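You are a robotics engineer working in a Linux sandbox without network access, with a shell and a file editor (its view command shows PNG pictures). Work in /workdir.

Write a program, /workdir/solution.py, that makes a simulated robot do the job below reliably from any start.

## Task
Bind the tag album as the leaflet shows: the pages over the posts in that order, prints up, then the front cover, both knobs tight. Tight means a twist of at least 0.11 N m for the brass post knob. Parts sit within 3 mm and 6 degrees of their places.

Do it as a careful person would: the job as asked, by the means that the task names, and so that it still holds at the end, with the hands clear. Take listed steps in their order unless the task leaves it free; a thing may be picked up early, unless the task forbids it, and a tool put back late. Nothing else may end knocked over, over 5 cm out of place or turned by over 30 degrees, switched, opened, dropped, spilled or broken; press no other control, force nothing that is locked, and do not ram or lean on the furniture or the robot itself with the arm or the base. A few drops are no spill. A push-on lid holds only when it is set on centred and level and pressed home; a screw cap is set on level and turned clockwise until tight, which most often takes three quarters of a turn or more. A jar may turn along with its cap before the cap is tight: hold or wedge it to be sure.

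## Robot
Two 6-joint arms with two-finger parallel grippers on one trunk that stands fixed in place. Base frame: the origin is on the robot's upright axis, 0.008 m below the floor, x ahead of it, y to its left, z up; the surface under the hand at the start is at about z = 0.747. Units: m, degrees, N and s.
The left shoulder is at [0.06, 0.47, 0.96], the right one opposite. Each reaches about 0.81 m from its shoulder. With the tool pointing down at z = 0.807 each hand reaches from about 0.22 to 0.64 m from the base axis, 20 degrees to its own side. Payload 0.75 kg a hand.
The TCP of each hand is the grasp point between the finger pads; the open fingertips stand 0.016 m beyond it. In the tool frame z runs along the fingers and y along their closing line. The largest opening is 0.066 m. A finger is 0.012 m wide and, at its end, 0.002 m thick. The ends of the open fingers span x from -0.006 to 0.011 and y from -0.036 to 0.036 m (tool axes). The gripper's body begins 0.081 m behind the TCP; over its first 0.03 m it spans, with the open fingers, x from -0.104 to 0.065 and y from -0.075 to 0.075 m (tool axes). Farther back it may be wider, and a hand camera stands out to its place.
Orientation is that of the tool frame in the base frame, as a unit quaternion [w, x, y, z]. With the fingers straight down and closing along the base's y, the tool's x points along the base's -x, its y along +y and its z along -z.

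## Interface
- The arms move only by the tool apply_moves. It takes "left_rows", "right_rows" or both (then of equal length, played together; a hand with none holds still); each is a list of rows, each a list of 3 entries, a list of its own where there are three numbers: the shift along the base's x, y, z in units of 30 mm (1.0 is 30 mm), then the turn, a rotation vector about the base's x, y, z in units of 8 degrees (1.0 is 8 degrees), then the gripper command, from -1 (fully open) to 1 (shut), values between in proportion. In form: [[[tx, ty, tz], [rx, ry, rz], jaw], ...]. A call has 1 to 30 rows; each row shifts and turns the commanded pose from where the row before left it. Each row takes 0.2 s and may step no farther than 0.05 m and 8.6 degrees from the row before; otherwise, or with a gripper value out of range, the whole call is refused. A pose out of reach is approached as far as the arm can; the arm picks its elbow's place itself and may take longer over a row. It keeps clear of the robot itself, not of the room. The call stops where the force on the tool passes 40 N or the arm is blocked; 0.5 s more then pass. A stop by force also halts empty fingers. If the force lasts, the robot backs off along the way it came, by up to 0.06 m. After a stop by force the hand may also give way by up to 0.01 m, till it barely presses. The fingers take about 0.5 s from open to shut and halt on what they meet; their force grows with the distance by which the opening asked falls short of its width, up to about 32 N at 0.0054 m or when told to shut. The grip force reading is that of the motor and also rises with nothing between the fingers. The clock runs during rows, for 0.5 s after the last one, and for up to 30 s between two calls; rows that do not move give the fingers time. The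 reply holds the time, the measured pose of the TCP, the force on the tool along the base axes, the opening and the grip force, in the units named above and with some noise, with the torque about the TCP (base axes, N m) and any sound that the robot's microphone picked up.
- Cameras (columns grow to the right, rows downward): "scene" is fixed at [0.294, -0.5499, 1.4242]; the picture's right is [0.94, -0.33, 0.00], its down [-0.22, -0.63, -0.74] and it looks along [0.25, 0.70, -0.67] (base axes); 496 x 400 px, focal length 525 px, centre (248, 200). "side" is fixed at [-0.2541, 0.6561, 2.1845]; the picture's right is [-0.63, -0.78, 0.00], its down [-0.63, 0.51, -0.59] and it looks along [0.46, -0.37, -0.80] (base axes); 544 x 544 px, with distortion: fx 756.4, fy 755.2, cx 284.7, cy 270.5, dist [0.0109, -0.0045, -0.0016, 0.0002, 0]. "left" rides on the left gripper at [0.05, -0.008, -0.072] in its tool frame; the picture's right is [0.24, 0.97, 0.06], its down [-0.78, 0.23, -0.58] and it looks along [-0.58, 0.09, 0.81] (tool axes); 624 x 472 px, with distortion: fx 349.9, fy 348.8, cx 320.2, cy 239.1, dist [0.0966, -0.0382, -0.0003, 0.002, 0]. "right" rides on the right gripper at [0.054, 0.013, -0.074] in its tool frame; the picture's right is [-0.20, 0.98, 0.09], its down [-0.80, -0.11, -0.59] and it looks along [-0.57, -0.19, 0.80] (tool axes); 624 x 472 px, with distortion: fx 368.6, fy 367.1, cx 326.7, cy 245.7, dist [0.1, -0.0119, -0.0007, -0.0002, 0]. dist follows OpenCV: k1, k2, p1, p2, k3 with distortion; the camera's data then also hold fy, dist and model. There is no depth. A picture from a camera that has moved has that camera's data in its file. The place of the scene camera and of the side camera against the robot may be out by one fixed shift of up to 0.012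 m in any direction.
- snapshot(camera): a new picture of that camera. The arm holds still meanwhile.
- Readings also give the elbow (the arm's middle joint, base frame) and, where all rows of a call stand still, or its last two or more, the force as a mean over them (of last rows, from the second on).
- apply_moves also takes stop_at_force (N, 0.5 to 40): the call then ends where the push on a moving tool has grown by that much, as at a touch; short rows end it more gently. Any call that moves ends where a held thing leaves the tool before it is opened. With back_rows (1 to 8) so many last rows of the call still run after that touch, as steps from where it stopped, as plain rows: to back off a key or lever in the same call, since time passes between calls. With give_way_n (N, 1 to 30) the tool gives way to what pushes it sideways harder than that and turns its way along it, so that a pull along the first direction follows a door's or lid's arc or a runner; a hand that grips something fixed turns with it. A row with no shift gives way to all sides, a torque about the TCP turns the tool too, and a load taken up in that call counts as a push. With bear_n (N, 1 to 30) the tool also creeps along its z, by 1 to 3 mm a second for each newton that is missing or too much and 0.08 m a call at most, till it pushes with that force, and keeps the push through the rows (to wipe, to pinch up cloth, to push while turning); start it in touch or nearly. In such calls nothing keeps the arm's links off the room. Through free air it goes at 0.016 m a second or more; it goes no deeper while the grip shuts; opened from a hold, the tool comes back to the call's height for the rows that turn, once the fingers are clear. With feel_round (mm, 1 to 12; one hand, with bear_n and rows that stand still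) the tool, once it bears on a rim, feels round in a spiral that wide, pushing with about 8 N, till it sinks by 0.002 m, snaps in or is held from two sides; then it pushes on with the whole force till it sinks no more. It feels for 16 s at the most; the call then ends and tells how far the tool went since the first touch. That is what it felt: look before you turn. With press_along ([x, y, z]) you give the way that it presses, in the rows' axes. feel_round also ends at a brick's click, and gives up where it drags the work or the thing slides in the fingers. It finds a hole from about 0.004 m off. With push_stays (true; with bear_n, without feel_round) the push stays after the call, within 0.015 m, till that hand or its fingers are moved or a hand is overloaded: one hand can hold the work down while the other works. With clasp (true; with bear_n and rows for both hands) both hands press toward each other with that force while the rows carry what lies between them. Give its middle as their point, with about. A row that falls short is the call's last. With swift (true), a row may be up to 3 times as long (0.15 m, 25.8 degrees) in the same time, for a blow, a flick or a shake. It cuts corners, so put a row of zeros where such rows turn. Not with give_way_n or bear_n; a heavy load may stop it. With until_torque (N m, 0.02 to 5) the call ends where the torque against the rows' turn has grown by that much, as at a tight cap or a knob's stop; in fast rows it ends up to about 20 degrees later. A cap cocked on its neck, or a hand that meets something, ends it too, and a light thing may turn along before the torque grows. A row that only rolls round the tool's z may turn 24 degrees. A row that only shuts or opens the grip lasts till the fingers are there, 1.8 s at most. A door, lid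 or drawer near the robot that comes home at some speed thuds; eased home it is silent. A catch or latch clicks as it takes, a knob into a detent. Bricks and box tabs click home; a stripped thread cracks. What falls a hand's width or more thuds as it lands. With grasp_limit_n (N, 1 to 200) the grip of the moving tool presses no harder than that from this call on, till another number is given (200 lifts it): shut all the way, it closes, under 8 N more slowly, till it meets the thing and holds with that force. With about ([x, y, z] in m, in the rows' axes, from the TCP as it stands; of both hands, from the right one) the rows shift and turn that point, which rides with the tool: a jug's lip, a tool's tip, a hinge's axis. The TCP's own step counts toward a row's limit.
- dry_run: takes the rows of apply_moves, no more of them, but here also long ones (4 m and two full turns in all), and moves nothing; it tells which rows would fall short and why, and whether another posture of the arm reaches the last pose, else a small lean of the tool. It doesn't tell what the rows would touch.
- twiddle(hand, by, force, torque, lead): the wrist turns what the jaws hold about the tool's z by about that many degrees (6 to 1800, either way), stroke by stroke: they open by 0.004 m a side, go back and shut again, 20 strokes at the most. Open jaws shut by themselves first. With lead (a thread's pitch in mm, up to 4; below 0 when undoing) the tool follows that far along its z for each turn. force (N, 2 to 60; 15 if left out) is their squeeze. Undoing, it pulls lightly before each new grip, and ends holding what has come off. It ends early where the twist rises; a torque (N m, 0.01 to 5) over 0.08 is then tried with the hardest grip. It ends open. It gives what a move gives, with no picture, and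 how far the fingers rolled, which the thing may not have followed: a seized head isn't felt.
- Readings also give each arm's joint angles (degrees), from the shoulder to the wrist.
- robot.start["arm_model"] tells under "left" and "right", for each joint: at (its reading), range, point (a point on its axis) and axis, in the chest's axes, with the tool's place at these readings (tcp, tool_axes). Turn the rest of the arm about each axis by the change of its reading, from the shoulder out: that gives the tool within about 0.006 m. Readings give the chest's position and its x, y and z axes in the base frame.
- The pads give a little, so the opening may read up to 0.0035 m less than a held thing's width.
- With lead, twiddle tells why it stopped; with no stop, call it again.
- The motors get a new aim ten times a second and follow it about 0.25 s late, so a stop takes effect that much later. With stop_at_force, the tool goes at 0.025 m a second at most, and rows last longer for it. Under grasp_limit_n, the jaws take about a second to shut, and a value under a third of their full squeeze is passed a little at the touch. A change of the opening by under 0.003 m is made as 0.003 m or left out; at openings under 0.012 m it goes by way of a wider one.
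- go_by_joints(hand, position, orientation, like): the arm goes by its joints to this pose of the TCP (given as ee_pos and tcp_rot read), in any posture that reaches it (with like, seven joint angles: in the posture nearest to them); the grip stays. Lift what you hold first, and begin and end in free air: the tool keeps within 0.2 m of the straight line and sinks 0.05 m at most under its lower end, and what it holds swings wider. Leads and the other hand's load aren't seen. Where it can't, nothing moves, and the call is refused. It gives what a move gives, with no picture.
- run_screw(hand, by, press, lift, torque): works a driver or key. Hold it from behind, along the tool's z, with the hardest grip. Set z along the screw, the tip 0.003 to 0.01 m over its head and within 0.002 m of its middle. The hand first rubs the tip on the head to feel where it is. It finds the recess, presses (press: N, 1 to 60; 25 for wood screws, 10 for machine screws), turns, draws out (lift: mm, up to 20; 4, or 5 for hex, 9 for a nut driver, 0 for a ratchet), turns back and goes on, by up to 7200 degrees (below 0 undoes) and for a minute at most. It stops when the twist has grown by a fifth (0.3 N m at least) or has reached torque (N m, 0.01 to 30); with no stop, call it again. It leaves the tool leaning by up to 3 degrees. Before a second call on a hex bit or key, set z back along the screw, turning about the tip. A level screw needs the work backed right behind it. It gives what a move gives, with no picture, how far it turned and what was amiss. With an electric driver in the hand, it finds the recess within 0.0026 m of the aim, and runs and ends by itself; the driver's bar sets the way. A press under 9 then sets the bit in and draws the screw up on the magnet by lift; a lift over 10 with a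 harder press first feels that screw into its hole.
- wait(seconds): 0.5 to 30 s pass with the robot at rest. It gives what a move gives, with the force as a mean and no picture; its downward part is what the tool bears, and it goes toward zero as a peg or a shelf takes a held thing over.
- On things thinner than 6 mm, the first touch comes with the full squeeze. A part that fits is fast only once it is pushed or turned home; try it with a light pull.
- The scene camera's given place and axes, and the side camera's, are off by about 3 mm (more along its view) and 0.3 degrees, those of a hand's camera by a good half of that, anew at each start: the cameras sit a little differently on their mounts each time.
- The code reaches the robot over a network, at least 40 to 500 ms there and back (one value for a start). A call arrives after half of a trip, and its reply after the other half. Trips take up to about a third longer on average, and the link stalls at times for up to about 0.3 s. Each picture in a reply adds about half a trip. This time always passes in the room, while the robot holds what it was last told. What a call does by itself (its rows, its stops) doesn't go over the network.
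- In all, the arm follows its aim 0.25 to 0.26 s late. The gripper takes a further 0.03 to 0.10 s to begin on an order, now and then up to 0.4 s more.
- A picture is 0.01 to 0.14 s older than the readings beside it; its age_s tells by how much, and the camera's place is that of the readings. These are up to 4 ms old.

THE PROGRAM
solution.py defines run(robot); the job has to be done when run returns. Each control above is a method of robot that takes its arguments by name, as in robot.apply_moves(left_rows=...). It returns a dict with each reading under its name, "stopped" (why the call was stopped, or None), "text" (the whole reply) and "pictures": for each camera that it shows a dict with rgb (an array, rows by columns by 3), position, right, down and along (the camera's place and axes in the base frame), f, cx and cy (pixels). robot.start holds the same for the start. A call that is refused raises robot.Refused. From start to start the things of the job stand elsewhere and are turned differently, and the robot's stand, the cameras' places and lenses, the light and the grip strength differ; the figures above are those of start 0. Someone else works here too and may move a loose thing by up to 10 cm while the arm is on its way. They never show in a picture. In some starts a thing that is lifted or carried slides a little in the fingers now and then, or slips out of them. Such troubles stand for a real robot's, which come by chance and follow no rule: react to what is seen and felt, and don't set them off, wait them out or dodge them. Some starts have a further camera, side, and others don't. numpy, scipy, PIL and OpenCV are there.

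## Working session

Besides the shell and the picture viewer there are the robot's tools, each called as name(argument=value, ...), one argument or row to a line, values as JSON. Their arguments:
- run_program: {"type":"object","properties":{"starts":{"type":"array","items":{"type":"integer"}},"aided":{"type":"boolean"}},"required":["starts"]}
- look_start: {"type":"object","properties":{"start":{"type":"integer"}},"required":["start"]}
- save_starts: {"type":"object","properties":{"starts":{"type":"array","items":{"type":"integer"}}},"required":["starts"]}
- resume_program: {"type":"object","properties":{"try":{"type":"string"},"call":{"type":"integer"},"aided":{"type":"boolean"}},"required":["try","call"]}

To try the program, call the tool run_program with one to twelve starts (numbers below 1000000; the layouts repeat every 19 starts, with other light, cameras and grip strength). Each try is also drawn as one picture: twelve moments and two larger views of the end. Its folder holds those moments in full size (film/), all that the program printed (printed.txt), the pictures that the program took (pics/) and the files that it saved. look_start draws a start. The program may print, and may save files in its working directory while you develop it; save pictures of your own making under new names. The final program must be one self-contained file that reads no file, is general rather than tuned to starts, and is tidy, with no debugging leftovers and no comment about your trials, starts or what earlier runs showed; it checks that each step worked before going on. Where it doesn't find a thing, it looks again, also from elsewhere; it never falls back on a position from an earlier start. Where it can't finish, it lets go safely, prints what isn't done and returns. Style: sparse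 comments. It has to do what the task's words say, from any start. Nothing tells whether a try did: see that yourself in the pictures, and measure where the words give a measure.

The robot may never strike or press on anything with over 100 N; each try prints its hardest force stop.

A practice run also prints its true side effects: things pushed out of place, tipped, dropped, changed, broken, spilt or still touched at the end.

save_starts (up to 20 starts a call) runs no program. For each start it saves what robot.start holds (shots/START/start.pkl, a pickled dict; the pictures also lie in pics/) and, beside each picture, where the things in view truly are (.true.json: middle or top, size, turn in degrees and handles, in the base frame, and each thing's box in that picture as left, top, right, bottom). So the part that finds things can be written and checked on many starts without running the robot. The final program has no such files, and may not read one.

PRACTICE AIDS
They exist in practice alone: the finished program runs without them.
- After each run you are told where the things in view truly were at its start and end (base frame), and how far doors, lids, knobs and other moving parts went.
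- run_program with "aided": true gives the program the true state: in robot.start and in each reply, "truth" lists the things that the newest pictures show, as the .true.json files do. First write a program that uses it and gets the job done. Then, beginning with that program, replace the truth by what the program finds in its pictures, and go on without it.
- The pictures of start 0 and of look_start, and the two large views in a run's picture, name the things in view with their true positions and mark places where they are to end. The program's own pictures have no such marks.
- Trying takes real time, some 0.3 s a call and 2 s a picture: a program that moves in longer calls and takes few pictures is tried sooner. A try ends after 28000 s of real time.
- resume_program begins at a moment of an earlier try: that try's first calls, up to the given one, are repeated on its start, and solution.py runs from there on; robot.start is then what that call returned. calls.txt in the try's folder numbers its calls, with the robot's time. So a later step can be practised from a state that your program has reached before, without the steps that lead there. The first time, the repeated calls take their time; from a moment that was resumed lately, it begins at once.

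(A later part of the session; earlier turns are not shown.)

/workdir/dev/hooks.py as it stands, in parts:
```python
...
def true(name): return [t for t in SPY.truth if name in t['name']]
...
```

```bash
cd /workdir && cat src/a_base.py src/c_arm.py
```

```text
"""Binds the tag album: pages in the leaflet's order, the front cover, then both knobs."""
import itertools
from types import SimpleNamespace

import cv2
import numpy as np
from scipy.ndimage import gaussian_filter1d
from scipy.optimize import least_squares, linear_sum_assignment
from scipy.spatial.transform import Rotation

MM = 1e-3
DEG = np.pi / 180
X, Y, Z = np.eye(3)
DOWN = np.diag([-1.0, 1.0, -1.0])


class Trouble(Exception):
    """A step did not work out."""


# ---------------------------------------------------------------- geometry

def rot(v):
    return cv2.Rodrigues(np.asarray(v, float))[0]


def rotvec(R):
    return Rotation.from_matrix(R).as_rotvec()


def pose(R=np.eye(3), p=(0, 0, 0)):
    T = np.eye(4)
    T[:3, :3], T[:3, 3] = R, p
    return T


def shift(x=0.0, y=0.0, z=0.0):
    return pose(p=(x, y, z))


def raised(T, dz):
    return shift(z=dz) @ T


def inv(T):
    return pose(T[:3, :3].T, -T[:3, :3].T @ T[:3, 3])


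def apply(T, P):
    return np.asarray(P) @ T[:3, :3].T + T[:3, 3]


def twist(d):
    return pose(rot(d[3:]), d[:3])


def untwist(T):
    return np.r_[T[:3, 3], rotvec(T[:3, :3])]


def step_to(A, B):
    """The shift and the turn, in base axes, that lead from one pose to another."""
    return np.r_[B[:3, 3] - A[:3, 3], rotvec(B[:3, :3] @ A[:3, :3].T)]


def norm(v):
    return np.linalg.norm(v, axis=-1)


def unit(v):
    return v / (norm(v)[..., None] + 1e-12)


def wrap(a):
    return (a + np.pi) % (2 * np.pi) - np.pi


def yaw_of(T):
    return np.arctan2(T[1, 0] - T[0, 1], T[0, 0] + T[1, 1])


def tilt_of(T):
    return np.arccos(np.clip(T[2, 2], -1, 1))


def flat(p, yaw):
    return pose(rot(Z * yaw), p)


def ring(n):
    a = np.arange(n) * 2 * np.pi / n
    return np.c_[np.cos(a), np.sin(a), np.zeros(n)]



# ---------------------------------------------------------------- the arms

JOINTS = [0, 1, 3, 4, 5, 6]
SHOULDER, WRIST = 1, [3, 4, 5]
FRICTION = np.array([0.18, 1.27, 0.4, 0.15, 0.22, 0.16]) * DEG
SCATTER = np.array([0.1, 0.2, 0.2, 0.1, 0.15, 0.1]) * DEG
REACH, OPEN, TIP = 0.583, 66 * MM, 16 * MM
TIPS = Z * TIP
STIFFNESS = 150
STILL = [[0, 0, 0], [0, 0, 0]]
# Sections through a finger: z, half width, inner face and outer face.
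FINGER = np.array([(16.3, 4.8, 0, 2), (-29, 17.5, 3, 17), (-36, 23, 4, 22), (-50, 28, 5, 32)]) * MM
# Outer corners of the hand, and the front and top of the robot's own base plate with a margin.
HAND = np.array([(x, side * y, z) for side in (-1, 1) for x, y, z in (
    (0, 36, 16), (-30, 75, -50), (30, 75, -50), (-30, 75, -105), (30, 75, -105),
    (66, 24, -61), (66, 24, -86), (-105, 22, -95), (-115, 22, -117))]) * MM
PLATE_X, PLATE_Z = 0.178, 0.865


def hand_pose(p, yaw=0.0, lean=0.0):
    """Fingers down, turned by yaw and leaning so that they point away from the camera."""
    return pose(rot(Z * yaw) @ rot(-Y * lean) @ DOWN, p)


def heading(T):
    return np.arctan2(-T[0, 1], T[1, 1])


class Arm:
    """One arm. Joint values are readings; poses are true ones, after the calibration."""

    def __init__(self, robot, side):
        start, model = robot.start, robot.start['arm_model'][side]
        self.robot, self.side, self.other = robot, side, None
        chest = np.round(start['chest position'], 3)
        self.q0 = np.array(model['at'])[JOINTS] * DEG
        self.range = np.array(model['range'])[JOINTS] * DEG
        self.points = np.array(model['point'])[JOINTS] + chest
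        self.axes = unit(np.array(model['axis'])[JOINTS])
        self.T0 = pose(Rotation.from_matrix(np.transpose(model['tool_axes'])).as_matrix(), model['tcp'] + chest)
        self.shoulder, self.wrist = self.points[1], apply(inv(self.T0), self.points[4])
        self.sign, self.spin = np.sign([self.shoulder[1], self.axes[5] @ self.T0[:3, 2]])
        self.offset, self.mount_error = np.zeros(6), np.zeros(6)
        self.read(start)
        self.lens = View(robot.snapshot(camera=side)['pictures'][side])
        self.mount = inv(self.at()) @ self.lens.T
        self.mask_margin = 14
        self.command, self.opening, self.queue = self.q.copy(), OPEN, []
        self.load, self.held, self.bracing = None, None, False
        self.levels, self.idle_torques = [], [0.03]
        # Lag filter: errors of the commanded pose (6), sag gains (3), a local joint bias (6) and friction (6).
        self.lag = np.r_[np.zeros(6), np.array([-3.2, -1.0, 0.5]) * DEG, np.zeros(6), FRICTION]
        self.lag_cov = np.diag(np.r_[np.zeros(6), np.array([0.7, 1.2, 1.0]) * DEG, SCATTER, 0.2 * FRICTION] ** 2)
        self.lose_command()

    def chain(self, q):
        """The model's tool pose, Jacobian and joint points at these angles."""
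        T, A, P = np.eye(4), np.zeros((6, 3)), np.zeros((6, 3))
        for j, (axis, point) in enumerate(zip(self.axes, self.points)):
            A[j], P[j] = T[:3, :3] @ axis, apply(T, point)
            R = rot(axis * (q[j] - self.q0[j]))
            T = T @ pose(R, point - R @ point)
        T = T @ self.T0
        return T, np.vstack([np.cross(A, T[:3, 3] - P).T, A.T]), P

    def at(self, q=None):
        return self.chain((self.q if q is None else q) + self.offset)[0]

    def tips(self):
        return apply(self.at(), TIPS)

    def eye(self):
        return self.mount @ twist(self.mount_error)

    def stretch(self, T):
        return norm(apply(T, self.wrist) - self.shoulder)

    def within_reach(self, T):
        out = apply(T, self.wrist) - self.shoulder
        beyond = norm(out[:2]) - np.sqrt(max(REACH ** 2 - out[2] ** 2, 0))
        return shift(*(-unit(out[:2]) * max(beyond, 0))) @ T

    def solve(self, T, q=None):
        """Joint readings for a true pose."""
        fresh = q is None
        if fresh:
            out, out0 = apply(T, self.wrist) - self.shoulder, self.points[4] - self.shoulder
            swing = wrap(np.arctan2(out[1], out[0]) - np.arctan2(out0[1], out0[0]))
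            q = np.r_[self.q0[0] + swing * self.axes[0, 2], np.array([35, 70, 0, 75, 0]) * DEG]
            F, J, _ = self.chain(q)
            q[5] = wrap(heading(T) - heading(F)) * np.sign(J[5, 5])
        for _ in range(40):
            F, J, _ = self.chain(q + self.offset)
            miss = step_to(F, T)
            if np.abs(miss).max() < 1e-5:
                return np.r_[q[:5], wrap(q[5])] if fresh else q
            step = np.linalg.solve(J.T @ J + 1e-7 * np.eye(6), J.T @ miss)
            q = q + step * min(1, 0.3 / np.abs(step).max())
            q[2] = max(q[2], 15 * DEG)
        raise Trouble(f'a pose is out of the {self.side} arm\'s reach')

    def can(self, T):
        x, _, z = apply(T, np.vstack([HAND, apply(self.held, self.load.shape.body * 1.08)]) if self.load else HAND).T
        if self.stretch(T) > REACH + 1e-4 or np.any((x < PLATE_X) & (z < PLATE_Z)):
            return False
        try:
            q = self.solve(T)
        except Trouble:
            return False
        spare = np.array([5, 1, 5, 10, 6, 18]) * DEG
        return bool(np.all((q > self.range[:, 0] + spare) & (q < self.range[:, 1] - spare)) and q[4] > 15 * DEG)

    def read(self, reply):
        """Takes the joints from all the rounded readings together."""
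        q = np.array(reply[f'{self.side}_joint angles'])[JOINTS] * DEG
        F, J, P = self.chain(q)
        R = Rotation.from_quat(np.roll(reply[f'{self.side}_tcp_rot'], -1)).as_matrix()
        elbow = np.zeros((3, 6))
        elbow[:, :2] = np.cross(J[3:, :2].T, P[2] - P[:2]).T
        rounding = np.repeat([1.5e-4, 8e-4, 3e-4, 7e-4, 7e-4], 3)
        miss = np.r_[reply[f'{self.side}_ee_pos'] - F[:3, 3], rotvec(R @ F[:3, :3].T),
                     reply[f'{self.side}_elbow'] - P[2], np.zeros(6)]
        rows = np.vstack([J, elbow, np.eye(6)]) / rounding[:, None]
        self.q = q + np.linalg.lstsq(rows, miss / rounding, rcond=None)[0]
        self.width = reply[f'{self.side}_grip_width']
        self.torque = -R[:, 2] @ reply[f'{self.side}_ft_torque']

    def lag_rows(self, q, way):
        """How the filter's states add to command minus reading."""
        F, J, P = self.chain(q)
        A = J[3:].T
        arm, tool = np.sum(np.cross(P[4] - P, Z) * A, 1), A @ np.cross(F[:3, 2], Z) * 0.1
        sag = np.zeros((6, 3))
        sag[[1, 2, 4], [0, 1, 2]] = -arm[1], -arm[2] - 0.6 * tool[2], -tool[4]
        axes = np.eye(6)
        axes[3:, 3:] = F[:3, :3]
        return np.hstack([-np.linalg.solve(J, axes), sag, np.eye(6), np.diag(way)])

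    def lose_command(self):
        self.command = self.q + self.lag_rows(self.q, np.zeros(6)) @ self.lag
        self.lag_cov[:6] = self.lag_cov[:, :6] = 0
        self.lag_cov[:6, :6] = np.diag(np.r_[np.array([4, 4, 10]) * MM, np.full(3, DEG)] ** 2)
        self.queue, self.resting = [], False

    def learn(self, before, way):
        """Updates the lag filter after a move through free air."""
        kept = np.exp(-norm(self.q - before) / (25 * DEG) - 0.03)
        fade = np.r_[np.ones(9), np.full(6, kept), np.ones(6)]
        self.lag *= fade
        drift = np.r_[np.zeros(9), 1.3 * SCATTER, 0.05 * FRICTION]
        P = self.lag_cov * np.outer(fade, fade) + (1 - kept ** 2) * np.diag(drift ** 2)
        H = self.lag_rows(self.q, way)
        miss = self.command - self.q - H @ self.lag
        noise = np.where(way == 0, 3 * FRICTION + 0.5 * DEG, SCATTER) ** 2
        gain = P @ H.T @ np.linalg.inv(H @ P @ H.T + np.diag(noise))
        self.lag += gain @ miss
        self.lag_cov = P - gain @ H @ P
        self.command = self.command - H[:, :6] @ self.lag[:6]
        self.lag[:6], self.resting = 0, way == 0

    def plan(self, path, speed=1.0, rest=1):
        """Queues rows along these joint values, each joint led by its friction."""
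        last, resting = self.q, self.resting
        self.before, self.way, self.resting = self.q, np.zeros(6), False
        for q in path:
            self.way = np.where(np.abs(q - last) > 0.02 * DEG, np.sign(q - last), self.way)
            goal, last = np.where(resting & (self.way == 0), self.command, q + self.lag_rows(q, self.way) @ self.lag), q
            for n in itertools.count(1):
                poses = [self.chain(c)[0] for c in np.linspace(self.command, goal, n + 1)]
                steps = np.array([step_to(a, b).reshape(2, 3) for a, b in zip(poses, poses[1:])])
                if np.all(norm(steps) < [0.045 * speed, 8.4 * DEG]):
                    break
            self.queue += [[(p / 0.03).tolist(), (r / (8 * DEG)).tolist()] for p, r in steps]
            self.command = goal
        self.queue += [STILL] * rest

    def play(self, touching=False, **options):
        """Plays the queued rows, together with any that the other arm has waiting."""
        arms = [arm for arm in (self, self.other) if arm.queue]
        while any(arm.queue for arm in arms):
            n = min(30, max(len(arm.queue) for arm in arms))
            rows = {}
            for arm in arms:
                jaw = float(np.clip(1 - 2 * arm.opening / OPEN, -1, 1))
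                rows[f'{arm.side}_rows'] = [row + [jaw] for row in (arm.queue + [STILL] * n)[:n]]
                arm.queue = arm.queue[n:]
            reply = self.robot.apply_moves(**rows, **options)
            self.read(reply)
            self.other.read(reply)
            if reply['stopped']:
                for arm in arms:
                    arm.lose_command()
                raise Trouble(f'the {self.side} arm was stopped: {reply["stopped"]}')
        for arm in arms:
            if arm is not self or not touching:
                arm.learn(arm.before, arm.way)

    def follow(self, path, speed=1.0, touching=False, rest=2, **options):
        self.plan(path, speed, rest)
        self.play(touching, **options)

    def route(self, *goals):
        """Joint values along straight lines through these poses, turning the way the wrist allows."""
        path = [self.q]
        for goal in goals:
            here, J, _ = self.chain(path[-1] + self.offset)
            rough = (self.solve(goal) - path[-1])[[0, 5]] @ np.sign(J[5, [0, 5]])
            turn = rough + wrap(heading(goal) - heading(here) - rough)
            tip = rotvec(rot(-Z * turn) @ goal[:3, :3] @ here[:3, :3].T)
            line = goal[:3, 3] - here[:3, 3]
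            n = int(max(norm(line) / 0.038, np.hypot(turn, norm(tip)) / (8 * DEG))) + 1
            for a in np.arange(1, n) / n:
                T = pose(rot(Z * turn * a) @ rot(tip * a) @ here[:3, :3], here[:3, 3] + line * a)
                path.append(self.solve(self.within_reach(T), path[-1]))
            path.append(self.solve(goal, path[-1]))
        return path[1:]

    def go(self, *goals, speed=1.0, touching=False):
        if self.queue:
            self.play()
        self.follow(self.route(*goals), speed, touching)

    def grip(self, opening, force=None):
        self.opening = opening
        self.queue.append(STILL)
        self.play(True, **({} if force is None else {'grasp_limit_n': force}))
        return self.width

    def swung(self, q, point, z):
        """These joints, with the shoulder alone turned till a point of the tool is at height z."""
        q = q.copy()
        for _ in range(3):
            F, J, P = self.chain(q + self.offset)
            p = apply(F, point)
            q[SHOULDER] += (z - p[2]) / np.cross(J[3:, SHOULDER], p - P[SHOULDER])[2]
        return q

    def above(self, T, point, height):
        return self.at(self.swung(self.solve(T), point, apply(T, point)[2] + height))

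    def aim(self, T, point, within, turn=1 * DEG, tries=7):
        """Trims the wrist, so that a swing of the shoulder brings the point to where T has it."""
        goal = apply(T, point)
        for n in range(tries + 1):
            F, J, P = self.chain(self.swung(self.q, point, goal[2]) + self.offset)
            p = apply(F, point)
            miss = np.r_[(goal - p)[:2], wrap(heading(T) - heading(F))]
            if n == tries or norm(miss / [within, within, turn]) < 1 + 0.1 * n:
                return miss
            A = J[3:, WRIST].T
            trim = np.zeros(6)
            trim[WRIST] = np.linalg.solve(np.vstack([np.cross(A, p - P[WRIST]).T[:2], A[:, 2]]), miss)
            share = np.abs(trim[WRIST]) / [within / 0.2, within / 0.2, turn]
            trim[WRIST] *= (share > 0.5) | (share == share.max())
            # Small steps stick, so each joint takes a run-up.
            run_up = self.q + trim - np.sign(trim) * np.maximum(np.abs(trim), 1.3 * DEG)
            self.follow([run_up, run_up, self.q + trim])

    def swing(self, point, z, touching=False, stir=0.0):
        """Swings the shoulder till the point is at height z, stirs it round there and tells how far it got."""
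        goal = self.swung(self.q, point, z)
        path = list(np.linspace(self.q, goal, int(abs(goal - self.q)[SHOULDER] / (0.6 * DEG)) + 2)[1:])
        if stir:
            path += [goal + np.r_[0, 0, 0, d] * stir / 0.2 for d in ring(8)] + [goal]
        self.follow(path, touching=touching)
        return apply(self.at(), point)[2]

    def press(self, force, q=None):
        """Leans on what the hand rests on with about this force, from these joints if they are given."""
        q = self.q if q is None else np.r_[q[:5], self.q[5]]
        depth = force * norm((self.tips() - self.shoulder)[:2]) ** 2 / STIFFNESS
        self.follow([self.swung(q, TIPS, self.tips()[2] - depth)], touching=True, rest=0)

    def winding(self):
        """How far the wrist is rolled clockwise from its middle."""
        return self.q[5] * self.spin

    def roll(self, angle):
        """Rolls the wrist clockwise; gives the twist that it then meets beyond its own friction."""
        n = int(abs(angle) / (23 * DEG)) + 1
        turn = self.chain(self.command)[1][3:, 5] * self.spin * angle / n
        self.command = self.command + np.r_[np.zeros(5), angle * self.spin]
        self.queue += [[[0, 0, 0], (turn / (8 * DEG)).tolist()]] * n
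        self.play(True)
        return self.torque - np.median(self.idle_torques)

    def blot_fingers(self, view, width):
        back = inv(self.eye())
        for side in (-1, 1):
            cuts = [[(x, side * (width / 2 + y), z) for x in (-half, half) for y in ys] for z, half, *ys in FINGER]
            for a, b in zip(cuts, cuts[1:]):
                view.blot(view.hidden, apply(back, a + b), self.mask_margin)

    def look(self):
        view = View(self.robot.snapshot(camera=self.side)['pictures'][self.side])
        F, J, _ = self.chain(self.q)
        self.q = self.q + np.linalg.solve(J, step_to(F, view.T @ inv(self.mount)))
        view.T, view.arm = self.at() @ self.eye(), self
        self.blot_fingers(view, self.width)
        return view
```

```bash
cd /workdir && cat src/f_hands.py; cat dev/probe.py dev/res.sh dev/build.sh dev/full.py dev/hooks.py dev/ed.py; ls runs* 2>/dev/null | tail -30; ls
```

```text
# ---------------------------------------------------------------- taking and putting down

FIRM, HARDEST = 16, 200
NARROW = 36 * MM


def squared(held, axis):
    """A part's pose in the tool's frame once the jaws have centred it and closed along this axis of it."""
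    R = np.zeros((3, 3))
    R[:, axis], R[:, 2] = np.copysign(Y, held[1, axis]), unit(held[:3, 2] * [1, 0, 1])
    R[:, 1 - axis] = np.cross(R[:, 2], R[:, axis]) * (-1) ** axis
    return pose(R, held[:3, 3] * [1, 0, 1])


def tips_at(p, yaw=0.0, lean=0.0):
    return hand_pose(p, yaw, lean) @ shift(z=-TIP)


class Hands(Bench):
    def grasps(self, part, any_way=False):
        """Hand poses in a part's frame, the easiest first. Flat parts are taken by their long edges."""
        depth = part.shape.thick * self.scale
        if part is self.knob:
            yaws = (0, 180) if abs(part.T[2, 2]) < 0.5 else sorted(range(-165, 181, 15), key=abs)
            for lean, yaw in itertools.product(range(0, 47 if any_way else 1, 3), yaws):
                point = apply(part.T, -Z * depth / 2) - Z * (3.5 - 0.05 * lean) * MM
                yield inv(part.T) @ tips_at(point, heading(part.T) + yaw * DEG, lean * DEG)
            return
        offsets, skews = ((0, 18, -18, 33), (0, -7, 7, -13, 13)) if any_way else ((0,), (0,))
        leans = [*range(0, 47, 2), -10, -20, -30] if any_way else range(0, 13, 2)
        options = itertools.product(leans, offsets, skews, (-1, 1))
        for lean, offset, skew, side in sorted(options, key=lambda option: np.abs(option) @ [1, 0.2, 0.3, 0]):
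            yield tips_at([0, -side * offset * MM, -depth], (90 * side + skew) * DEG, lean * DEG)

    def opening(self, part):
        return NARROW if part is self.knob else OPEN

    def has_room(self, part, hand):
        """Whether the open fingers keep clear of the other things."""
        half = self.opening(part) / 2
        fingers = TIPS + np.outer((-half, half), Y)
        if any(norm(apply(hand, fingers) - apply(snag, fingers[0])).min() < 9 * MM for snag in part.snags):
            return False
        ends = [(x, side * (half + y), TIP) for x in (-5 * MM, 5 * MM) for y in (-4 * MM, 2 * MM) for side in (-1, 1)]
        for other in self.others(part):
            P = apply(inv(other.T) @ hand, ends) / self.scale
            top = self.height() / self.scale * (other is self.album) - 1.5 * MM
            if np.any(np.all(np.abs(P[:, :2]) < other.shape.half, 1) & (P[:, 2] < top)):
                return False
            if other is self.album and norm(P[:, None, :2] - HOLES[:, :2]).min() < 12 * MM + (POST_H - top) / 4:
                return False
        return True

    def choose(self, part, goals, any_way=False):
        """The first grasp with which an arm reaches the part and all the poses of one of its goals."""
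        if part is self.knob or tilt_of(part.T) < 22 * DEG:
            for grasp, arm in itertools.product(self.grasps(part, any_way), self.nearest_arms(part.T)):
                if arm.can(part.T @ grasp) and self.has_room(part, part.T @ grasp):
                    for goal in goals(arm):
                        if all(arm.can(T @ grasp) for T in goal):
                            return arm, grasp, goal
        return None

    def lower(self, arm, T, point, within, hover):
        """Brings a point of the tool to where a swing of the shoulder leads it to pose T."""
        arm.go(arm.above(T, point, hover), speed=0.5)
        arm.aim(T, point, within)

    def sink(self, arm, z, press=2 * MM):
        """Lowers the fingertips to this height; tells whether their lowest corner gets about there."""
        for more in (0, 2.5, 5):
            if arm.swing(TIPS, z - press - more * MM, True) < z + 1.4 * MM:
                break
        return arm.tips()[2] < z + 2.5 * MM + 5 * MM * abs(arm.at()[2, 0])

    def touch_down(self, arm, lowest):
        for z in np.linspace(arm.tips()[2], lowest, int(abs(arm.tips()[2] - lowest) / (16 * MM)) + 2)[1:]:
            if arm.swing(TIPS, z, True) > z + 8 * MM:
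                break

    def in_hand(self, arm, view):
        """Measures the held part's pose in the tool's frame."""
        part, T, up = arm.load, arm.at() @ arm.held, 0
        if arm.width < 1.4 * part.shape.half[0] * self.scale:
            raise Trouble(f'{part.name} is not in the hand')
        if part is self.knob:
            part.T = BrassFit([view], [KNOB.body * self.scale], T, slack(3, 0.1, 0.1, 0.1)).T
        else:
            if part is not self.album:
                fit = self.track(view, part, T)
            elif self.stack:
                up = self.height()
                fit = self.track(view, self.stack[-1], T @ shift(z=up))
            else:
                fit = Fit(view, BACK, self.scene.seen(view, T), posts=POST_H)
            if not (fit and fit.good):
                return False
            part.T = self.scene.placed(view, fit) @ shift(z=-up)
        arm.held = inv(arm.at()) @ part.T
        return True

    def seize(self, arm, part, grasp):
        planned, small = part.T, part is self.knob
        arm.opening = self.opening(part)
        if small:
            yaw = heading(part.T @ grasp)
            self.inspect(arm, part, tips_at(part.T[:3, 3], yaw - np.copysign(100 * DEG, yaw + arm.sign)))
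            if part.T[:3, 2] @ planned[:3, 2] < 0.9:
                raise Trouble('a knob lies otherwise than it seemed to')
        self.inspect(arm, part, part.T @ grasp)
        if strays(planned, part.T, slack(10, 15, 5, 8)) or self.on_posts(part):
            raise Trouble(f'{part.name} has moved')
        arm.go(self.aloft(arm, part.T @ grasp))
        planned, pile = part.T, self.height() * (part is self.album)
        entry, within, hover = (0, 0.8 * MM, 18 * MM) if small else (pile + part.shape.thick - MM, MM, 12 * MM)
        for _ in range(3):
            aimed = part.T
            self.lower(arm, raised(part.T @ grasp, entry), TIPS, within, hover)
            if not self.spot(part, arm.look()) or strays(planned, part.T, slack(9, 6, 7, 8)):
                raise Trouble(f'{part.name} has moved')
            if not strays(aimed, part.T, slack(1.2 if small else 2.5, 4, 4, 4)):
                break
        z = apply(part.T @ grasp, TIPS)[2]
        if pile and self.sink(arm, z + pile):
            arm.go(raised(part.T @ grasp, 3 * MM), speed=0.15, touching=True)
        if arm.tips()[2] > z + 25 * MM or not self.sink(arm, z, 0 if small else 2 * MM):
            part.snags.append(part.T @ grasp)
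            raise Trouble(f'the fingers do not get down beside {part.name}')
        arm.grip(0, HARDEST if small else FIRM)
        part.sights, part.snags = [], []

    def take(self, arm, part, grasp):
        self.seize(arm, part, grasp)
        held = inv(arm.at()) @ part.T
        arm.load, arm.held = part, shift(y=-held[1, 3]) @ held if part is self.knob else squared(held, 0)
        if part is self.knob:
            self.in_hand(arm, arm.look())
        self.rise(arm, 0.3)

    def let_go(self, arm):
        part, arm.load = arm.load, None
        part.T = arm.at() @ arm.held
        arm.grip(self.opening(part))

    def put(self, arm, T):
        """Sets the held part down on the table."""
        part = arm.load
        self.travel(arm, self.aloft(arm, T @ inv(arm.held)))
        self.in_hand(arm, arm.look())
        goal = T @ inv(arm.held)
        touch = max(apply(goal, TIPS)[2], self.table + 6 * MM * abs(goal[2, 0]) - MM)
        arm.go(arm.above(goal, TIPS, (self.clear(arm) - self.table) / 2), speed=0.4)
        self.touch_down(arm, touch - 6 * MM)
        z = T[2, 3] + min(arm.tips()[2] - touch, 2 * MM)
        arm.press(0)
        self.let_go(arm)
        place = np.r_[part.T[:2, 3], z]
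        part.T = knob_at(place, T[:3, 2]) if part is self.knob else flat(place, yaw_of(part.T))

    def lying(self, part, places):
        """Poses of a part that lies at these places, lengthwise from the robot, the smaller turn first."""
        yaws = (0, 90, -90, 180) if part is self.knob else (90, -90)
        yaws = sorted(np.array(yaws) * DEG, key=lambda yaw: abs(wrap(yaw - yaw_of(part.T))))
        return [flat((x, y, self.table + part.shape.thick * self.scale), yaw) for x, y in places for yaw in yaws]

    def in_the_way(self, part, T):
        half = part.shape.half * self.scale + [16 * MM, 12 * MM]
        for other in self.others(part):
            rim = outline(*np.outer(other.shape.half * self.scale, [-1, 1]).ravel(), 5 * MM)[1]
            if np.any(np.all(np.abs(apply(inv(T) @ other.T, rim)[:, :2]) < half, 1)):
                return other
        return None

    def free_places(self, arm, part):
        places = [(0.28, arm.sign * y) for y in (0.15, 0.22, 0.29, 0.36)]
        return [T for T in self.lying(part, places) if not self.in_the_way(part, T)]

    def carry(self, part, places):
        """Moves a part to one of the poses that places(arm, part) gives."""
        plan = self.choose(part, lambda arm: [[T] for T in places(arm, part)], any_way=True)
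        if plan is None:
            self.drag(part)
            raise Trouble(f'{part.name} cannot be taken where it lies')
        arm, grasp, (goal,) = plan
        self.take(arm, part, grasp)
        self.put(arm, goal)

    def stand_up(self, knob):
        """Brings a toppled knob into the open, or there gives it a quarter turn by swinging the hand over it."""
        def places(arm, _):
            return [knob_at(apply(T, -top), -Z if axis[2] < -0.5 else Y * arm.sign) @ shift(*top)
                    for T in self.free_places(arm, knob) if 0.2 < abs(T[1, 3]) < 0.3]

        arm, axis, top = self.nearest_arms(knob.T)[0], knob.T[:3, 2], Z * KNOB.thick * self.scale / 2
        if all(strays(T, knob.T, slack(20, 15, 5, 15)) for T in places(arm, knob)):
            return self.carry(knob, places)
        yaw = arm.sign * 90 * DEG if axis[2] < -0.5 else heading(knob.T)
        before, after = (tips_at(apply(knob.T, -top), yaw, lean * DEG) @ shift(z=3 * MM) for lean in (-45, 45))
        self.take(arm, knob, inv(knob.T) @ before)
        self.put(arm, after @ arm.held)

    def stroke(self, start, end, yaw):
        """Presses the fingertips on a point, and moves them from there to another."""
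        for lean, arm in itertools.product((0, 10, 20, -30, 30, 40, 50), self.nearest_arms(shift(*start))):
            out = start - arm.shoulder
            way = yaw if lean == 0 else np.arctan2(out[1], out[0]) * (lean > 0)
            A, B = tips_at(start, way, lean * DEG), tips_at(end - Z * 4 * MM, way, lean * DEG)
            if arm.can(A) and arm.can(B):
                arm.opening = 14 * MM
                self.travel(arm, self.aloft(arm, A))
                self.lower(arm, A, TIPS, 2 * MM, 14 * MM)
                arm.swing(TIPS, start[2] - 4 * MM, True)
                arm.follow([arm.solve(shift(*p - end) @ B, arm.q) for p in np.linspace(start, end, 10)], touching=True)
                self.rise(arm)
                arm.opening = OPEN
                return
        raise Trouble('a part is out of reach')

    def drag(self, part):
        """Draws a leaning, far or hemmed-in part into the open."""
        pile = Z * self.height() * (part is self.album)
        start = part.T[:3, 3]
        way = min((start - other.T[:3, 3] for other in self.others(part)), key=norm, default=X)
        if tilt_of(part.T) > 15 * DEG:
            way = part.T[:3, 2]
        elif norm(way) > 0.11 or start[0] < 0.27:
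            way = [0.32, 0.8 * start[1], 0] - start
        end = np.r_[start[:2] + unit(way[:2]) * 45 * MM, self.table + part.shape.thick * self.scale]
        part.T, part.lost, part.snags = flat(end, yaw_of(part.T)), True, []
        self.stroke(start + pile, end + pile, wrap(2 * np.arctan2(way[1], way[0])) / 2)
def angle(job, arm):
    t = SPY.snapshot(camera=arm.side).get('truth') or []
    g = lambda n, s: next((x['yaw'] for x in t if n in x['name'] and x['centre'][0] < 0.35 and s(x)), np.nan)
    return np.rad2deg(wrap((g('knob', lambda x: (x['centre'][1] - job.album.T[1, 3]) * arm.sign > 0) - g('back', lambda x: 1)) * DEG))
def feel(job, arm, centre, tag, press=0):
    out = f'{tag} @{SPY.n}: '
    for stroke in range(2):
        job.grip_knob(arm, centre)
        if press: arm.press(press)
        last = angle(job, arm); out += '[%.0f] ' % last; T = [0]
        start = apply(inv(arm.at()) @ arm.other.at(), centre)[0]
        for _ in range(18):
            T.append(arm.roll(3 * DEG)); a = angle(job, arm); out += ('%.0f:' % a) * int(abs(a - last) > 0.5) + '%.0f ' % (100 * T[-1]); last = a
            if np.mean(T[-2:]) > 0.17 or abs(apply(inv(arm.at()) @ arm.other.at(), centre)[0] - start) > 1.8 * MM: break
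        arm.roll(-1 * DEG)
        if press: arm.press(0)
        arm.grip(NARROW)
        if np.mean(T[-2:]) > 0.17: break
    print(out); say(out)
def probe(job, k, more=False):
    job.bring_album()
    arm = job.nearest_arms(shift(*job.post_points([k], 0)[0]))[0]
    job.see_album(arm.other)
    job.brace(arm.other, k)
    centre = job.reach_knob(arm, k)
    feel(job, arm, centre, f'probe {k} bw {arm.other.width}')
    if more:
        arm.other.grip(OPEN); arm.other.grip(0, FIRM); feel(job, arm, centre, '  reshut')
        arm.other.press(5); feel(job, arm, centre, '  brace down'); arm.other.press(0)
        feel(job, arm, centre, '  knob down', 4)
    job.unbrace(arm.other)
#!/bin/bash
# res.sh RUN CALL [LAST] [CODE]: dev build that resumes from the last kept state before CALL
cd /workdir; R=$(ls -d runs/$1* | head -1)
S=$(ls $R | sed -n 's/^state_\([0-9]*\).pkl/\1/p' | sort -n | awk -v n=$2 '$1<=n' | tail -1)
cat > dev/xr.py <<X
def run(robot):
    robot = Spy(robot); robot.n = $2
    k, job = restore('/workdir/$R/state_$S.pkl', robot)
    if $S != $2:
        for arm in job.arms: arm.read(robot.start); arm.lose_command()
        ([*job.pages, job.front] + [job.knob] * 3)[k - 2].lost = True; job.binder = None
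    $4
    drive(job, k, ${3:-99})
X
dev/build.sh dev/probe.py dev/xr.py
#!/bin/bash
cd /workdir
if [ -z "$1" ]; then cat src/[a-z]_*.py > solution.py; else cat src/[a-z]_*.py dev/hooks.py "$@" > solution.py; fi
python3 -m py_compile solution.py && wc -l solution.py
TRIES = 6
def run(robot):
    drive(Job(Spy(robot)))


# ================================================================ development hooks
import pickle, time, traceback
np.set_printoptions(precision=2, suppress=True, linewidth=200)
LOG = []; NOTES = []; TRACE = open('trace.txt', 'w')
U = slack(1, 1, 1, 1)
class Spy:
    def __init__(s, robot):
        s.robot, s.start, s.Refused, s.n, s.last, s.truth = robot, robot.start, robot.Refused, 0, robot.start, []
        globals()['SPY'] = s
    def __getattr__(s, name):
        def call(**kw):
            r = getattr(s.robot, name)(**kw); s.n += 1
            if 'clock' in r and 'left_ee_pos' in r: s.last = r
            s.reply = r
            if name == 'snapshot': s.truth = r.get('truth') or []
            if name != 'snapshot': LOG.append(dict(kind=name, n=s.n, r={a: b for a, b in r.items() if a != 'pictures'}))
            if r.get('stopped') or 'sound' in r.get('text', ''): say('!!', str(r.get('stopped'))[:90], [l[:60] for l in r['text'].split('\n') if 'sound' in l])
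            return r
        return call
def note(*a):
    t = f'{SPY.n} ' + ' '.join(map(str, a)); NOTES.append(t); print(t, file=TRACE, flush=True)
def say(*a): print('  ', SPY.n, *a, file=TRACE, flush=True)
_look = Arm.look
def look(self, tag=None):
    v = _look(self)
    tag = tag or '/'.join([f.name for f in traceback.extract_stack() if f.name != 'wrapped'][-3:-1])
    pic = dict(self.robot.reply['pictures'][self.side]); pic['rgb'] = cv2.imencode('.png', pic['rgb'])[1]
    LOG.append(dict(kind='pic', n=self.robot.n, side=self.side, cam=self.side, tag=f'{self.robot.n} {tag}', q=self.q.copy(), T=v.T.copy(), hand=self.at(), eye=self.eye(), hidden=np.packbits(v.hidden), pic=pic, truth=self.robot.reply.get('truth'), width=self.width, held=self.held if self.load else None, album=None if JOB is None or JOB.album.T is None else JOB.album.T.copy()))
    return v
Arm.look = look; JOB = None
Arm.__getstate__ = lambda s: {k: v for k, v in s.__dict__.items() if k != 'robot'}
View.__getstate__ = lambda s: {k: v for k, v in s.__dict__.items() if k not in ('img', 'brass', 'rgb')}
def save(): pickle.dump(LOG, open('log.pkl', 'wb'))
def true(name): return [t for t in SPY.truth if name in t['name']]
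def tr(name): return [(t['centre'], t.get('yaw'), t.get('tilt')) for t in true(name)]
def key(part): return part.name.split()[1]
def after(cls, name, f):
    g = getattr(cls, name)
    def wrapped(self, *a, **k):
        n = SPY.n; r = g(self, *a, **k); f(self, r, SPY.n - n, *a, **k); return r
    setattr(cls, name, wrapped)
def P6(T): return f'{T[:3, 3] / MM} yaw {yaw_of(T) / DEG:.1f} tilt {tilt_of(T) / DEG:.1f}'
after(Arm, 'aim', lambda s, r, n, *a, **k: say('aim calls', n, r / [MM, MM, DEG]))
after(Arm, 'swing', lambda s, r, n, point, z, *a, **k: say('swing miss %.1f' % ((r - z) / MM), 'z %.1f' % (r / MM), *a))
after(Arm, 'roll', lambda s, r, n, *a, **k: say('roll q6 %.0f lag %.2f T %.2f' % (s.winding() / DEG, (s.command - s.q)[5] * s.spin / DEG, s.torque), s.tips() / MM, SPY.last[s.side + '_wrist_force'][2], s.width))
after(Bench, 'spot', lambda s, r, n, part, view: say('spot', view.arm.side, part.name, r and P6(part.T), tr(key(part))))
after(Hands, 'in_hand', lambda s, r, n, arm, view: say('in_hand', r, arm.width, arm.held[:3, 3] / MM, 'up', arm.held[:2, 2] / DEG, P6(arm.load.T), tr(key(arm.load))))
after(Job, 'see_posts', lambda s, r, n, *a: say('posts calls', n, P6(s.album.T), BrassFit.last, tr('back')))
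after(Job, 'run_down', lambda s, r, n, arm, *a: say('twist %.3f idle %.3f' % (r[0], np.median(arm.idle_torques)), arm.side[0], 'cover %.1f' % ((s.album.T[2, 3] + s.height()) / MM)))
after(Job, 'tighten', lambda s, r, n, arm, *a: note('twist %.3f' % r, arm.side[0], n, 'steps', SPY.last[arm.side + '_gripper_force']))
after(Job, 'set_on', lambda s, r, n, *a: say('depth %.1f' % (r / MM)))
after(BrassFit, '__init__', lambda s, *a, **k: setattr(BrassFit, 'last', (s.hits, round(float(s.share), 2))))
_learn = Arm.learn
def learn(s, before, way):
    LOG.append(dict(kind='learn', n=SPY.n, side=s.side, q=s.q.copy(), before=before.copy(), way=way.copy(), command=s.command.copy(), lag=s.lag.copy())); _learn(s, before, way); LOG[-1]['after'] = s.command.copy()
Arm.learn = learn
def peek(s, r, n, arm, *a):
    if SPY.start.get('truth'):
        arm.look('peek'); say('peek', tr('knob'), tr('back'), tr('front'))
after(Job, 'tighten', peek)
_init = Trouble.__init__
def init(s, *a):
    _init(s, *a)
    if 'a pose is out' not in a[0] or not any(f.name == 'can' for f in traceback.extract_stack()): note('TROUBLE', a[0][:70], [f.name for f in traceback.extract_stack() if f.name != 'wrapped'][-4:-1])
Trouble.__init__ = init
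class _P(pickle.Pickler):
    def persistent_id(s, o):
        for k in ('PAGE', 'FRONT', 'BACK', 'KNOB', 'Arm', 'Scene', 'Part', 'Job', 'Shape', 'Fit', 'View'):
            if o is globals().get(k, _P): return k
        if isinstance(o, Spy): return 'robot'
def keep(job, k):
    _P(open(f'state_{SPY.n}.pkl', 'wb')).dump((k, job))
def restore(path, robot):
    u = pickle.Unpickler(open(path, 'rb')); u.persistent_load = lambda k: robot if k == 'robot' else globals()[k]
    got = u.load(); k, job = got if isinstance(got, tuple) else (None, got)
    for arm in job.arms:
        arm.robot = robot
        if len(arm.lag) == 15:
            arm.lag = np.r_[arm.lag, FRICTION]; P = np.diag(np.r_[np.zeros(15), 0.2 * FRICTION] ** 2); P[:15, :15] = arm.lag_cov; arm.lag_cov = P; arm.bracing = False
        arm.spin = -arm.sign; arm.__dict__.setdefault('resting', False); arm.__dict__.setdefault('idle_torques', [0.03])
    return k, job
def drive(job, first=0, last=99):
    globals()['JOB'] = job; marks = []
    try:
        for k, (name, *step) in enumerate(job.steps()):
            if first <= k <= last:
                keep(job, k); print(f'== {k} {name} call {SPY.n} clock {SPY.last["clock"]}', file=TRACE); marks.append(SPY.n)
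                job.attempt(*step)
                if k == 0: note( 's %.3f' % job.scale)
                if k == 1: note(''.join(key(p)[:2] for p in job.pages))
        note('DONE')
    except Trouble as e:
        note('GAVE UP', e)
    finally:
        save(); TRACE.flush(); print('\n'.join(NOTES[:2] + NOTES[2:][-12:]))
import glob,re
def where(a):
    F=[p for p in sorted(glob.glob('/workdir/src/[a-z]_*.py')) if a in open(p).read()]
    assert len(F)==1,(a,F); return F[0]
def sub(a,b,p=None):
    p=p or where(a); s=open(p).read(); assert s.count(a)==1,(p,a,s.count(a)); open(p,'w').write(s.replace(a,b))
def method(name,text,p=None):
    """replace a def (method or function) by text"""
    p=p or where(f'def {name}('); L=open(p).read().split('\n')
    i=next(k for k,l in enumerate(L) if l.strip().startswith(f'def {name}(')); ind=len(L[i])-len(L[i].lstrip()); j=i+1
    while j<len(L) and (not L[j].strip() or len(L[j])-len(L[j].lstrip())>ind): j+=1
    while not L[j-1].strip(): j-=1
    new=text.strip('\n').split('\n') if text.strip() else []
    if not new: j+=1+(ind==0)
    open(p,'w').write('\n'.join(L[:i]+new+L[j:]))
043_start20003
044_start30101
044_start30102
044_start30103
044_start30104
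044_start30105
044_start30106
044_start30107
044_start30108
045_start30105
046_start30105
047_start30109
047_start30110
047_start30111
047_start30112
047_start30113
047_start30114
048_start30115
048_start30116
048_start30117
048_start30118
048_start30119
048_start30120
049_start30112
049_start30119
050_start30119
051_start30112
052_start30112
053_start30112
054_start30119
__pycache__
dev
final_v1.py
old
pics
runs
shots
solution.py
src
src_ctx2
src_ctx5
src_ctx6
src_ctx7
src_ctx8
start0
v
```

```bash
cd /workdir && cat runs/054_start30119/printed.txt | cut -c1-330; echo; cat runs/053_start30112/printed.txt | cut -c1-330; echo; cat runs/052_start30112/printed.txt | cut -c1-330; grep -n "peek\|twist" runs/049_start30119/trace.txt | cut -c1-260 | tail -50
```

```text
probe 0 bw 0.0536 @590: [7] 6:7 5:12 3:10 0:11 -3:11 -6:10 -9:12 -11:9 -13:11 -16:13 -19:10 -21:11 -24:11 -27:12 -30:13 -33:13 -36:13 -39:14 [-39] -41:10 -44:12 -47:14 -50:10 -53:13 -56:12 -59:12 -62:9 -65:14 -68:14 -71:13 -74:14 -77:17 -80:16 -83:15 -86:15 -89:16 -92:15 
  reshut @682: [-91] 12 -92:9 8 5 13 16 19 
  brace down @706: [-92] 13 9 8 0 10 9 20 16 
  knob down @732: [-92] 8 12 5 4 9 16 19 
probe 0 bw 0.0536 @1014: [-89] 9 3 4 10 17 17 19 
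  reshut @1038: [-89] -3 4 9 9 10 17 15 2 -1 [-89] 11 11 6 6 17 19 
  brace down @1084: [-89] 7 2 9 11 17 18 
  knob down @1102: [-89] 4 1 4 13 -90:16 -89:21 
probe 1 bw 0.0536 @1141: [-91] -93:3 -96:6 -99:3 -102:4 -105:5 -108:7 -111:9 -114:5 -117:5 -120:6 -123:9 -126:8 -129:7 -132:7 -135:10 -138:11 -141:8 -144:9 [-143] -146:9 -148:7 -152:13 -154:10 -158:8 -160:11 -163:13 -166:13 -170:13 -172:14 -175:13 -178:12 179:14 176:13 173:15 170:13 14 13 
  reshut @1228: [170] 169:15 166:17 163:17 160:13 157:14 154:17 151:19 
  brace down @1248: [151] 149:18 146:19 
  knob down @1258: [146] 144:14 141:22 
probe 0 bw 0.0536 @1289: [-89] 10 6 7 16 20 
probe 1 bw 0.0536 @1330: [141] 21 21 
probe 0 bw 0.0536 @1362: [-88] -89:3 2 6 14 21 
probe 1 bw 0.0536 @1399: [141] 19 18 
probe 0 bw 0.0536 @1433: [-89] -1 8 12 22 19 
probe 1 bw 0.0536 @1470: [141] 18 22 
probe 0 bw 0.0536 @1507: [-88] 2 9 -89:12 19 20 
probe 1 bw 0.0536 @1550: [141] 24 16 
992 twist 0.174 r 6 steps 29.1
1568 DONE

probe 0 @596: [-123] -126:7 -128:11 -131:7 -134:6 -137:10 -140:7 -142:8 -145:17 -146:13 -146:6 -146:8 -146:8 -146:20 -147:23 
probe 0 @662: [-147] -147:3 -147:14 -147:15 -147:20 
probe 1 @964: [20] 20:11 20:9 20:15 20:15 20:17 19:13 [19] 19:4 19:15 19:15 19:17 19:13 19:-4 [19] 19:10 19:9 18:12 18:18 18:11 18:13 
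probe 0 @1049: [-147] -147:9 -147:7 -147:4 -147:13 -147:19 -147:20 
probe 1 @1096: [19] 19:6 18:9 18:10 18:12 17:14 17:-4 [17] 17:7 17:13 17:12 16:13 16:12 16:13 [16] 16:0 15:10 15:8 15:12 15:11 14:17 14:-6 
probe 0 @1192: [-147] -149:3 -152:2 -155:6 -158:8 -161:6 -164:9 -167:4 -170:7 -172:2 -172:8 -172:4 -175:14 -175:15 -176:19 -176:25 
probe 1 @1250: [15] 15:3 15:-0 15:7 15:11 15:18 14:17 
probe 0 @1292: [-176] -175:8 -175:5 -175:15 -175:16 -175:19 
941 twist 0.241 r 2 steps 27.1
1319 DONE

[{'name': 'brass post knob', 'centre': [0.631, -0.333, 0.76], 'size': [0.018, 0.018, 0.015], 'yaw': -175.0, 'tilt': 0, 'foot_top_z': [0.752, 0.767]}, {'name': 'brass post knob', 'centre': [0.264, 0.033, 0.795], 'size': [0.018, 0.018, 0.015], 'yaw': -128.0, 'tilt': 0, 'foot_top_z': [0.788, 0.803]}]
220:   398 twist -0.012 idle 0.028 l cover 779.3
240:   420 twist -0.017 idle 0.017 l cover 779.3
261:   442 twist 0.038 idle 0.018 l cover 779.3
282:   465 twist 0.005 idle 0.021 l cover 779.3
305:   489 twist 0.032 idle 0.021 l cover 779.3
323:   508 twist 0.046 idle 0.022 l cover 779.3
343:   529 twist 0.126 idle 0.026 l cover 779.3
361:551 twist 0.090 l 12 steps 29.0
362:   552 peek [([0.27, 0.032, 0.787], 7.0, 0), ([0.509, -0.349, 0.754], -73.0, 0)] [([0.289, 0.002, 0.764], 1.0, 0)] [([0.288, 0.002, 0.778], 1.0, 0)]
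371:567 twist 0.199 l 3 steps 29.1
372:   568 peek [([0.271, 0.032, 0.787], 7.0, 0), ([0.509, -0.349, 0.754], -73.0, 0)] [([0.289, 0.002, 0.764], 0.0, 0)] [([0.288, 0.002, 0.778], 0.0, 0)]
438:   664 twist 0.002 idle 0.018 r cover 779.0
455:   682 twist -0.017 idle 0.022 r cover 779.0
472:   700 twist -0.005 idle 0.022 r cover 779.0
495:   724 twist -0.028 idle 0.025 r cover 779.0
515:   748 twist -0.033 idle 0.022 r cover 779.0
532:   766 twist 0.005 idle 0.026 r cover 779.0
550:   785 twist 0.206 idle 0.023 r cover 779.0
562:798 twist 0.177 r 6 steps 29.2
563:   799 peek [([0.267, 0.031, 0.787], 8.0, 0), ([0.268, -0.03, 0.787], -89.0, 0)] [([0.286, 0.001, 0.764], 1.0, 0)] [([0.285, 0.0, 0.778], 1.0, 0)]
```

```bash
cd /workdir && cat dev/probe_ramp.py dev/kt.py dev/t92.py; grep -n "KNOB\b.*=\|POST_H\|POST_R\|HOLES\b.*=\|^BACK\|^FRONT\|^PAGE" src/b_vision.py | head -20; python3 - <<'E'
import json,glob
f=sorted(glob.glob('shots/0/pics/*scene*.true.json'))[0]
for t in json.load(open(f)) if isinstance(json.load(open(f)),list) else json.load(open(f))['things']: print(t)
E
```

```text
import numpy as np, pickle
from scipy.spatial.transform import Rotation
def run(robot):
    r = robot.start; out = []; cmd = 0
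    def z(r): return Rotation.from_quat(np.roll(r['left_tcp_rot'], -1)).as_matrix()[:, 2]
    def tq(r): return -z(r) @ r['left_ft_torque']
    for a in [2.5] * 84 + [-2.5] * 70:
        r = robot.apply_moves(left_rows=[[[0, 0, 0], (z(r) * a / 8).tolist(), 1]]); cmd += a
        s = robot.snapshot(camera='left'); t = s.get('truth') or []
        g = lambda n: next(([x.get('yaw'), *x['centre']] for x in t if n in x['name'] and x['centre'][0] < 0.35), [np.nan] * 4)
        out.append([cmd, r['left_joint angles'][-1], tq(r), tq(s) if 'left_ft_torque' in s else np.nan, r['left_grip_width'], *r['left_wrist_force'], *g('knob'), *g('back'), *g('front'), *r['left_ee_pos']])
        if r['stopped'] or 'sound' in r['text']: print(cmd, r['stopped'], r['text'][-200:])
        if r['left_grip_width'] < 0.012: break
    np.save('ramp.npy', np.array(out, float)); print([x for x in t if 'knob' in x['name']])
import sys,re,glob,numpy as np
lo=int(sys.argv[2]) if len(sys.argv)>2 else 0
for d in sorted(glob.glob(f'/workdir/runs/{sys.argv[1]}*')):
    print(d[14:]); R=[]
    for l in open(d+'/trace.txt'):
        n=re.search(r'call (\d+)',l) if l.startswith('==') else re.match(r'\s*(\d+)',l)
        if not n or int(n.group(1))<lo: continue
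        if ' roll q6' in l: R.append([float(v) for v in re.findall(r'-?\d+\.?\d*',l.replace('q6',''))])
        elif ' twist ' in l:
            r=np.array(R); R=[]
            r=r[np.flatnonzero(r[:,-1]>.02)[-1]+1:] if (r[:,-1]>.02).any() else r
            print(n.group(1),'roll %d'%(r[-1,1]+150),'T',' '.join('%d'%round(100*t) for t in r[:,3]),'|',r[0,4:7].round(1),'d',(r[-1,4:7]-r[0,4:7]).round(1),'w %.1f'%(1000*r[:,-1].min()),'fz %.0f'%r[:,7].mean(),l.split('twist ')[1].split()[0])
        elif re.search('TROUBLE|holds|start (T|F)|^== 1[0-9]',l): print(l.strip()[:110])
import sys,re,glob,numpy as np
for d in sorted(sum([glob.glob(f'/workdir/runs/{r}*') for r in sys.argv[1:]],[])):
    R=[]; cover=0
    for l in open(d+'/trace.txt'):
        if ' roll q6' in l: R.append([float(v) for v in re.findall(r'-?\d+\.?\d*',l.replace('q6',''))])
        elif ' twist ' in l:
            r=np.array(R); R=[]
            r=r[np.flatnonzero(r[:,-1]>.02)[-1]+1:] if (r[:,-1]>.02).any() else r
            if 'cover' in l: cover=float(l.split()[-1]); pre=r[-2:,3]
            else:
                print(d[23:],l.split()[0],l.split()[3],'F',l.split()[-1],'q6 %4d'%r[0,1],'h %.1f'%(r[0,6]-cover),'w %.1f'%(1000*r[:,-1].mean()),l.split()[2],'' if pre is None else '(%d %d)'%tuple(np.rint(100*pre)),' '.join('%d'%round(100*t) for t in r[:,3])); pre=None
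7:HOLES = np.array([[-18.5, 31, 0], [-18.5, -31, 0]]) * MM
8:HOLE_R, POST_R, POST_H = 3.3 * MM, 2.5 * MM, 44.3 * MM
58:PAGE = Shape(54, 96, 4, label=(-8, 20.3, -25.1, 25.1))
59:FRONT = Shape(56, 98, 5, label=(-10, 24.3, 0.9, 23.1), clover=(7.1, -20))
60:BACK = Shape(55.2, 97, 5)
67:def post_bodies(base, top=POST_H):
68:    return [h + turned((POST_R, base), (POST_R, top - 1.2 * MM), (1.4 * MM, top)) for h in HOLES]
71:KNOB = SimpleNamespace(half=np.full(2, 8.2 * MM), thick=14 * MM,
{'name': 'album back cover', 'centre': [0.51, 0.073, 0.772], 'size': [0.055, 0.096, 0.048], 'yaw': 124.0, 'tilt': 0, 'foot_top_z': [0.747, 0.796], 'box': [218, 209, 275, 257]}
{'name': 'blue album page', 'centre': [0.486, -0.161, 0.765], 'size': [0.053, 0.102, 0.004], 'yaw': 119.0, 'tilt': 0, 'foot_top_z': [0.763, 0.767], 'box': [252, 308, 321, 375]}
{'name': 'yellow album page', 'centre': [0.476, -0.06, 0.765], 'size': [0.053, 0.102, 0.004], 'yaw': 75.0, 'tilt': 0, 'foot_top_z': [0.763, 0.767], 'box': [222, 274, 289, 306]}
{'name': 'red album page', 'centre': [0.626, -0.045, 0.765], 'size': [0.053, 0.102, 0.004], 'yaw': -77.0, 'tilt': 0, 'foot_top_z': [0.763, 0.767], 'box': [302, 239, 367, 283]}
{'name': 'green album page', 'centre': [0.613, 0.261, 0.765], 'size': [0.053, 0.102, 0.004], 'yaw': -90.0, 'tilt': 0, 'foot_top_z': [0.763, 0.767], 'box': [236, 144, 287, 169]}
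{'name': 'pink album page', 'centre': [0.607, 0.359, 0.765], 'size': [0.053, 0.102, 0.004], 'yaw': 109.0, 'tilt': 0, 'foot_top_z': [0.763, 0.767], 'box': [222, 117, 270, 144]}
{'name': 'purple album page', 'centre': [0.485, 0.252, 0.765], 'size': [0.053, 0.102, 0.004], 'yaw': -67.0, 'tilt': 0, 'foot_top_z': [0.763, 0.767], 'box': [178, 156, 230, 189]}
{'name': 'orange album page', 'centre': [0.482, 0.344, 0.765], 'size': [0.053, 0.102, 0.004], 'yaw': -73.0, 'tilt': 0, 'foot_top_z': [0.763, 0.767], 'box': [177, 132, 218, 161]}
{'name': 'album front cover', 'centre': [0.638, -0.142, 0.765], 'size': [0.055, 0.096, 0.005], 'yaw': -65.0, 'tilt': 0, 'foot_top_z': [0.763, 0.768], 'box': [338, 274, 405, 332]}
{'name': 'brass post knob', 'centre': [0.62, -0.217, 0.762], 'size': [0.017, 0.017, 0.014], 'yaw': -108.0, 'tilt': 0, 'foot_top_z': [0.755, 0.769], 'box': [380, 340, 393, 354]}
{'name': 'brass post knob', 'centre': [0.534, -0.206, 0.762], 'size': [0.017, 0.017, 0.014], 'yaw': 126.0, 'tilt': 0, 'foot_top_z': [0.755, 0.769], 'box': [322, 351, 335, 366]}
{'name': 'page board', 'centre': [0.546, 0.304, 0.755], 'size': [0.178, 0.263, 0.015], 'yaw': -86.0, 'tilt': 0, 'foot_top_z': [0.747, 0.763], 'box': [162, 119, 302, 198]}
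{'name': 'cover board', 'centre': [0.561, -0.14, 0.755], 'size': [0.271, 0.301, 0.015], 'yaw': -83.0, 'tilt': 0, 'foot_top_z': [0.748, 0.763], 'box': [199, 231, 464, 400]}
```

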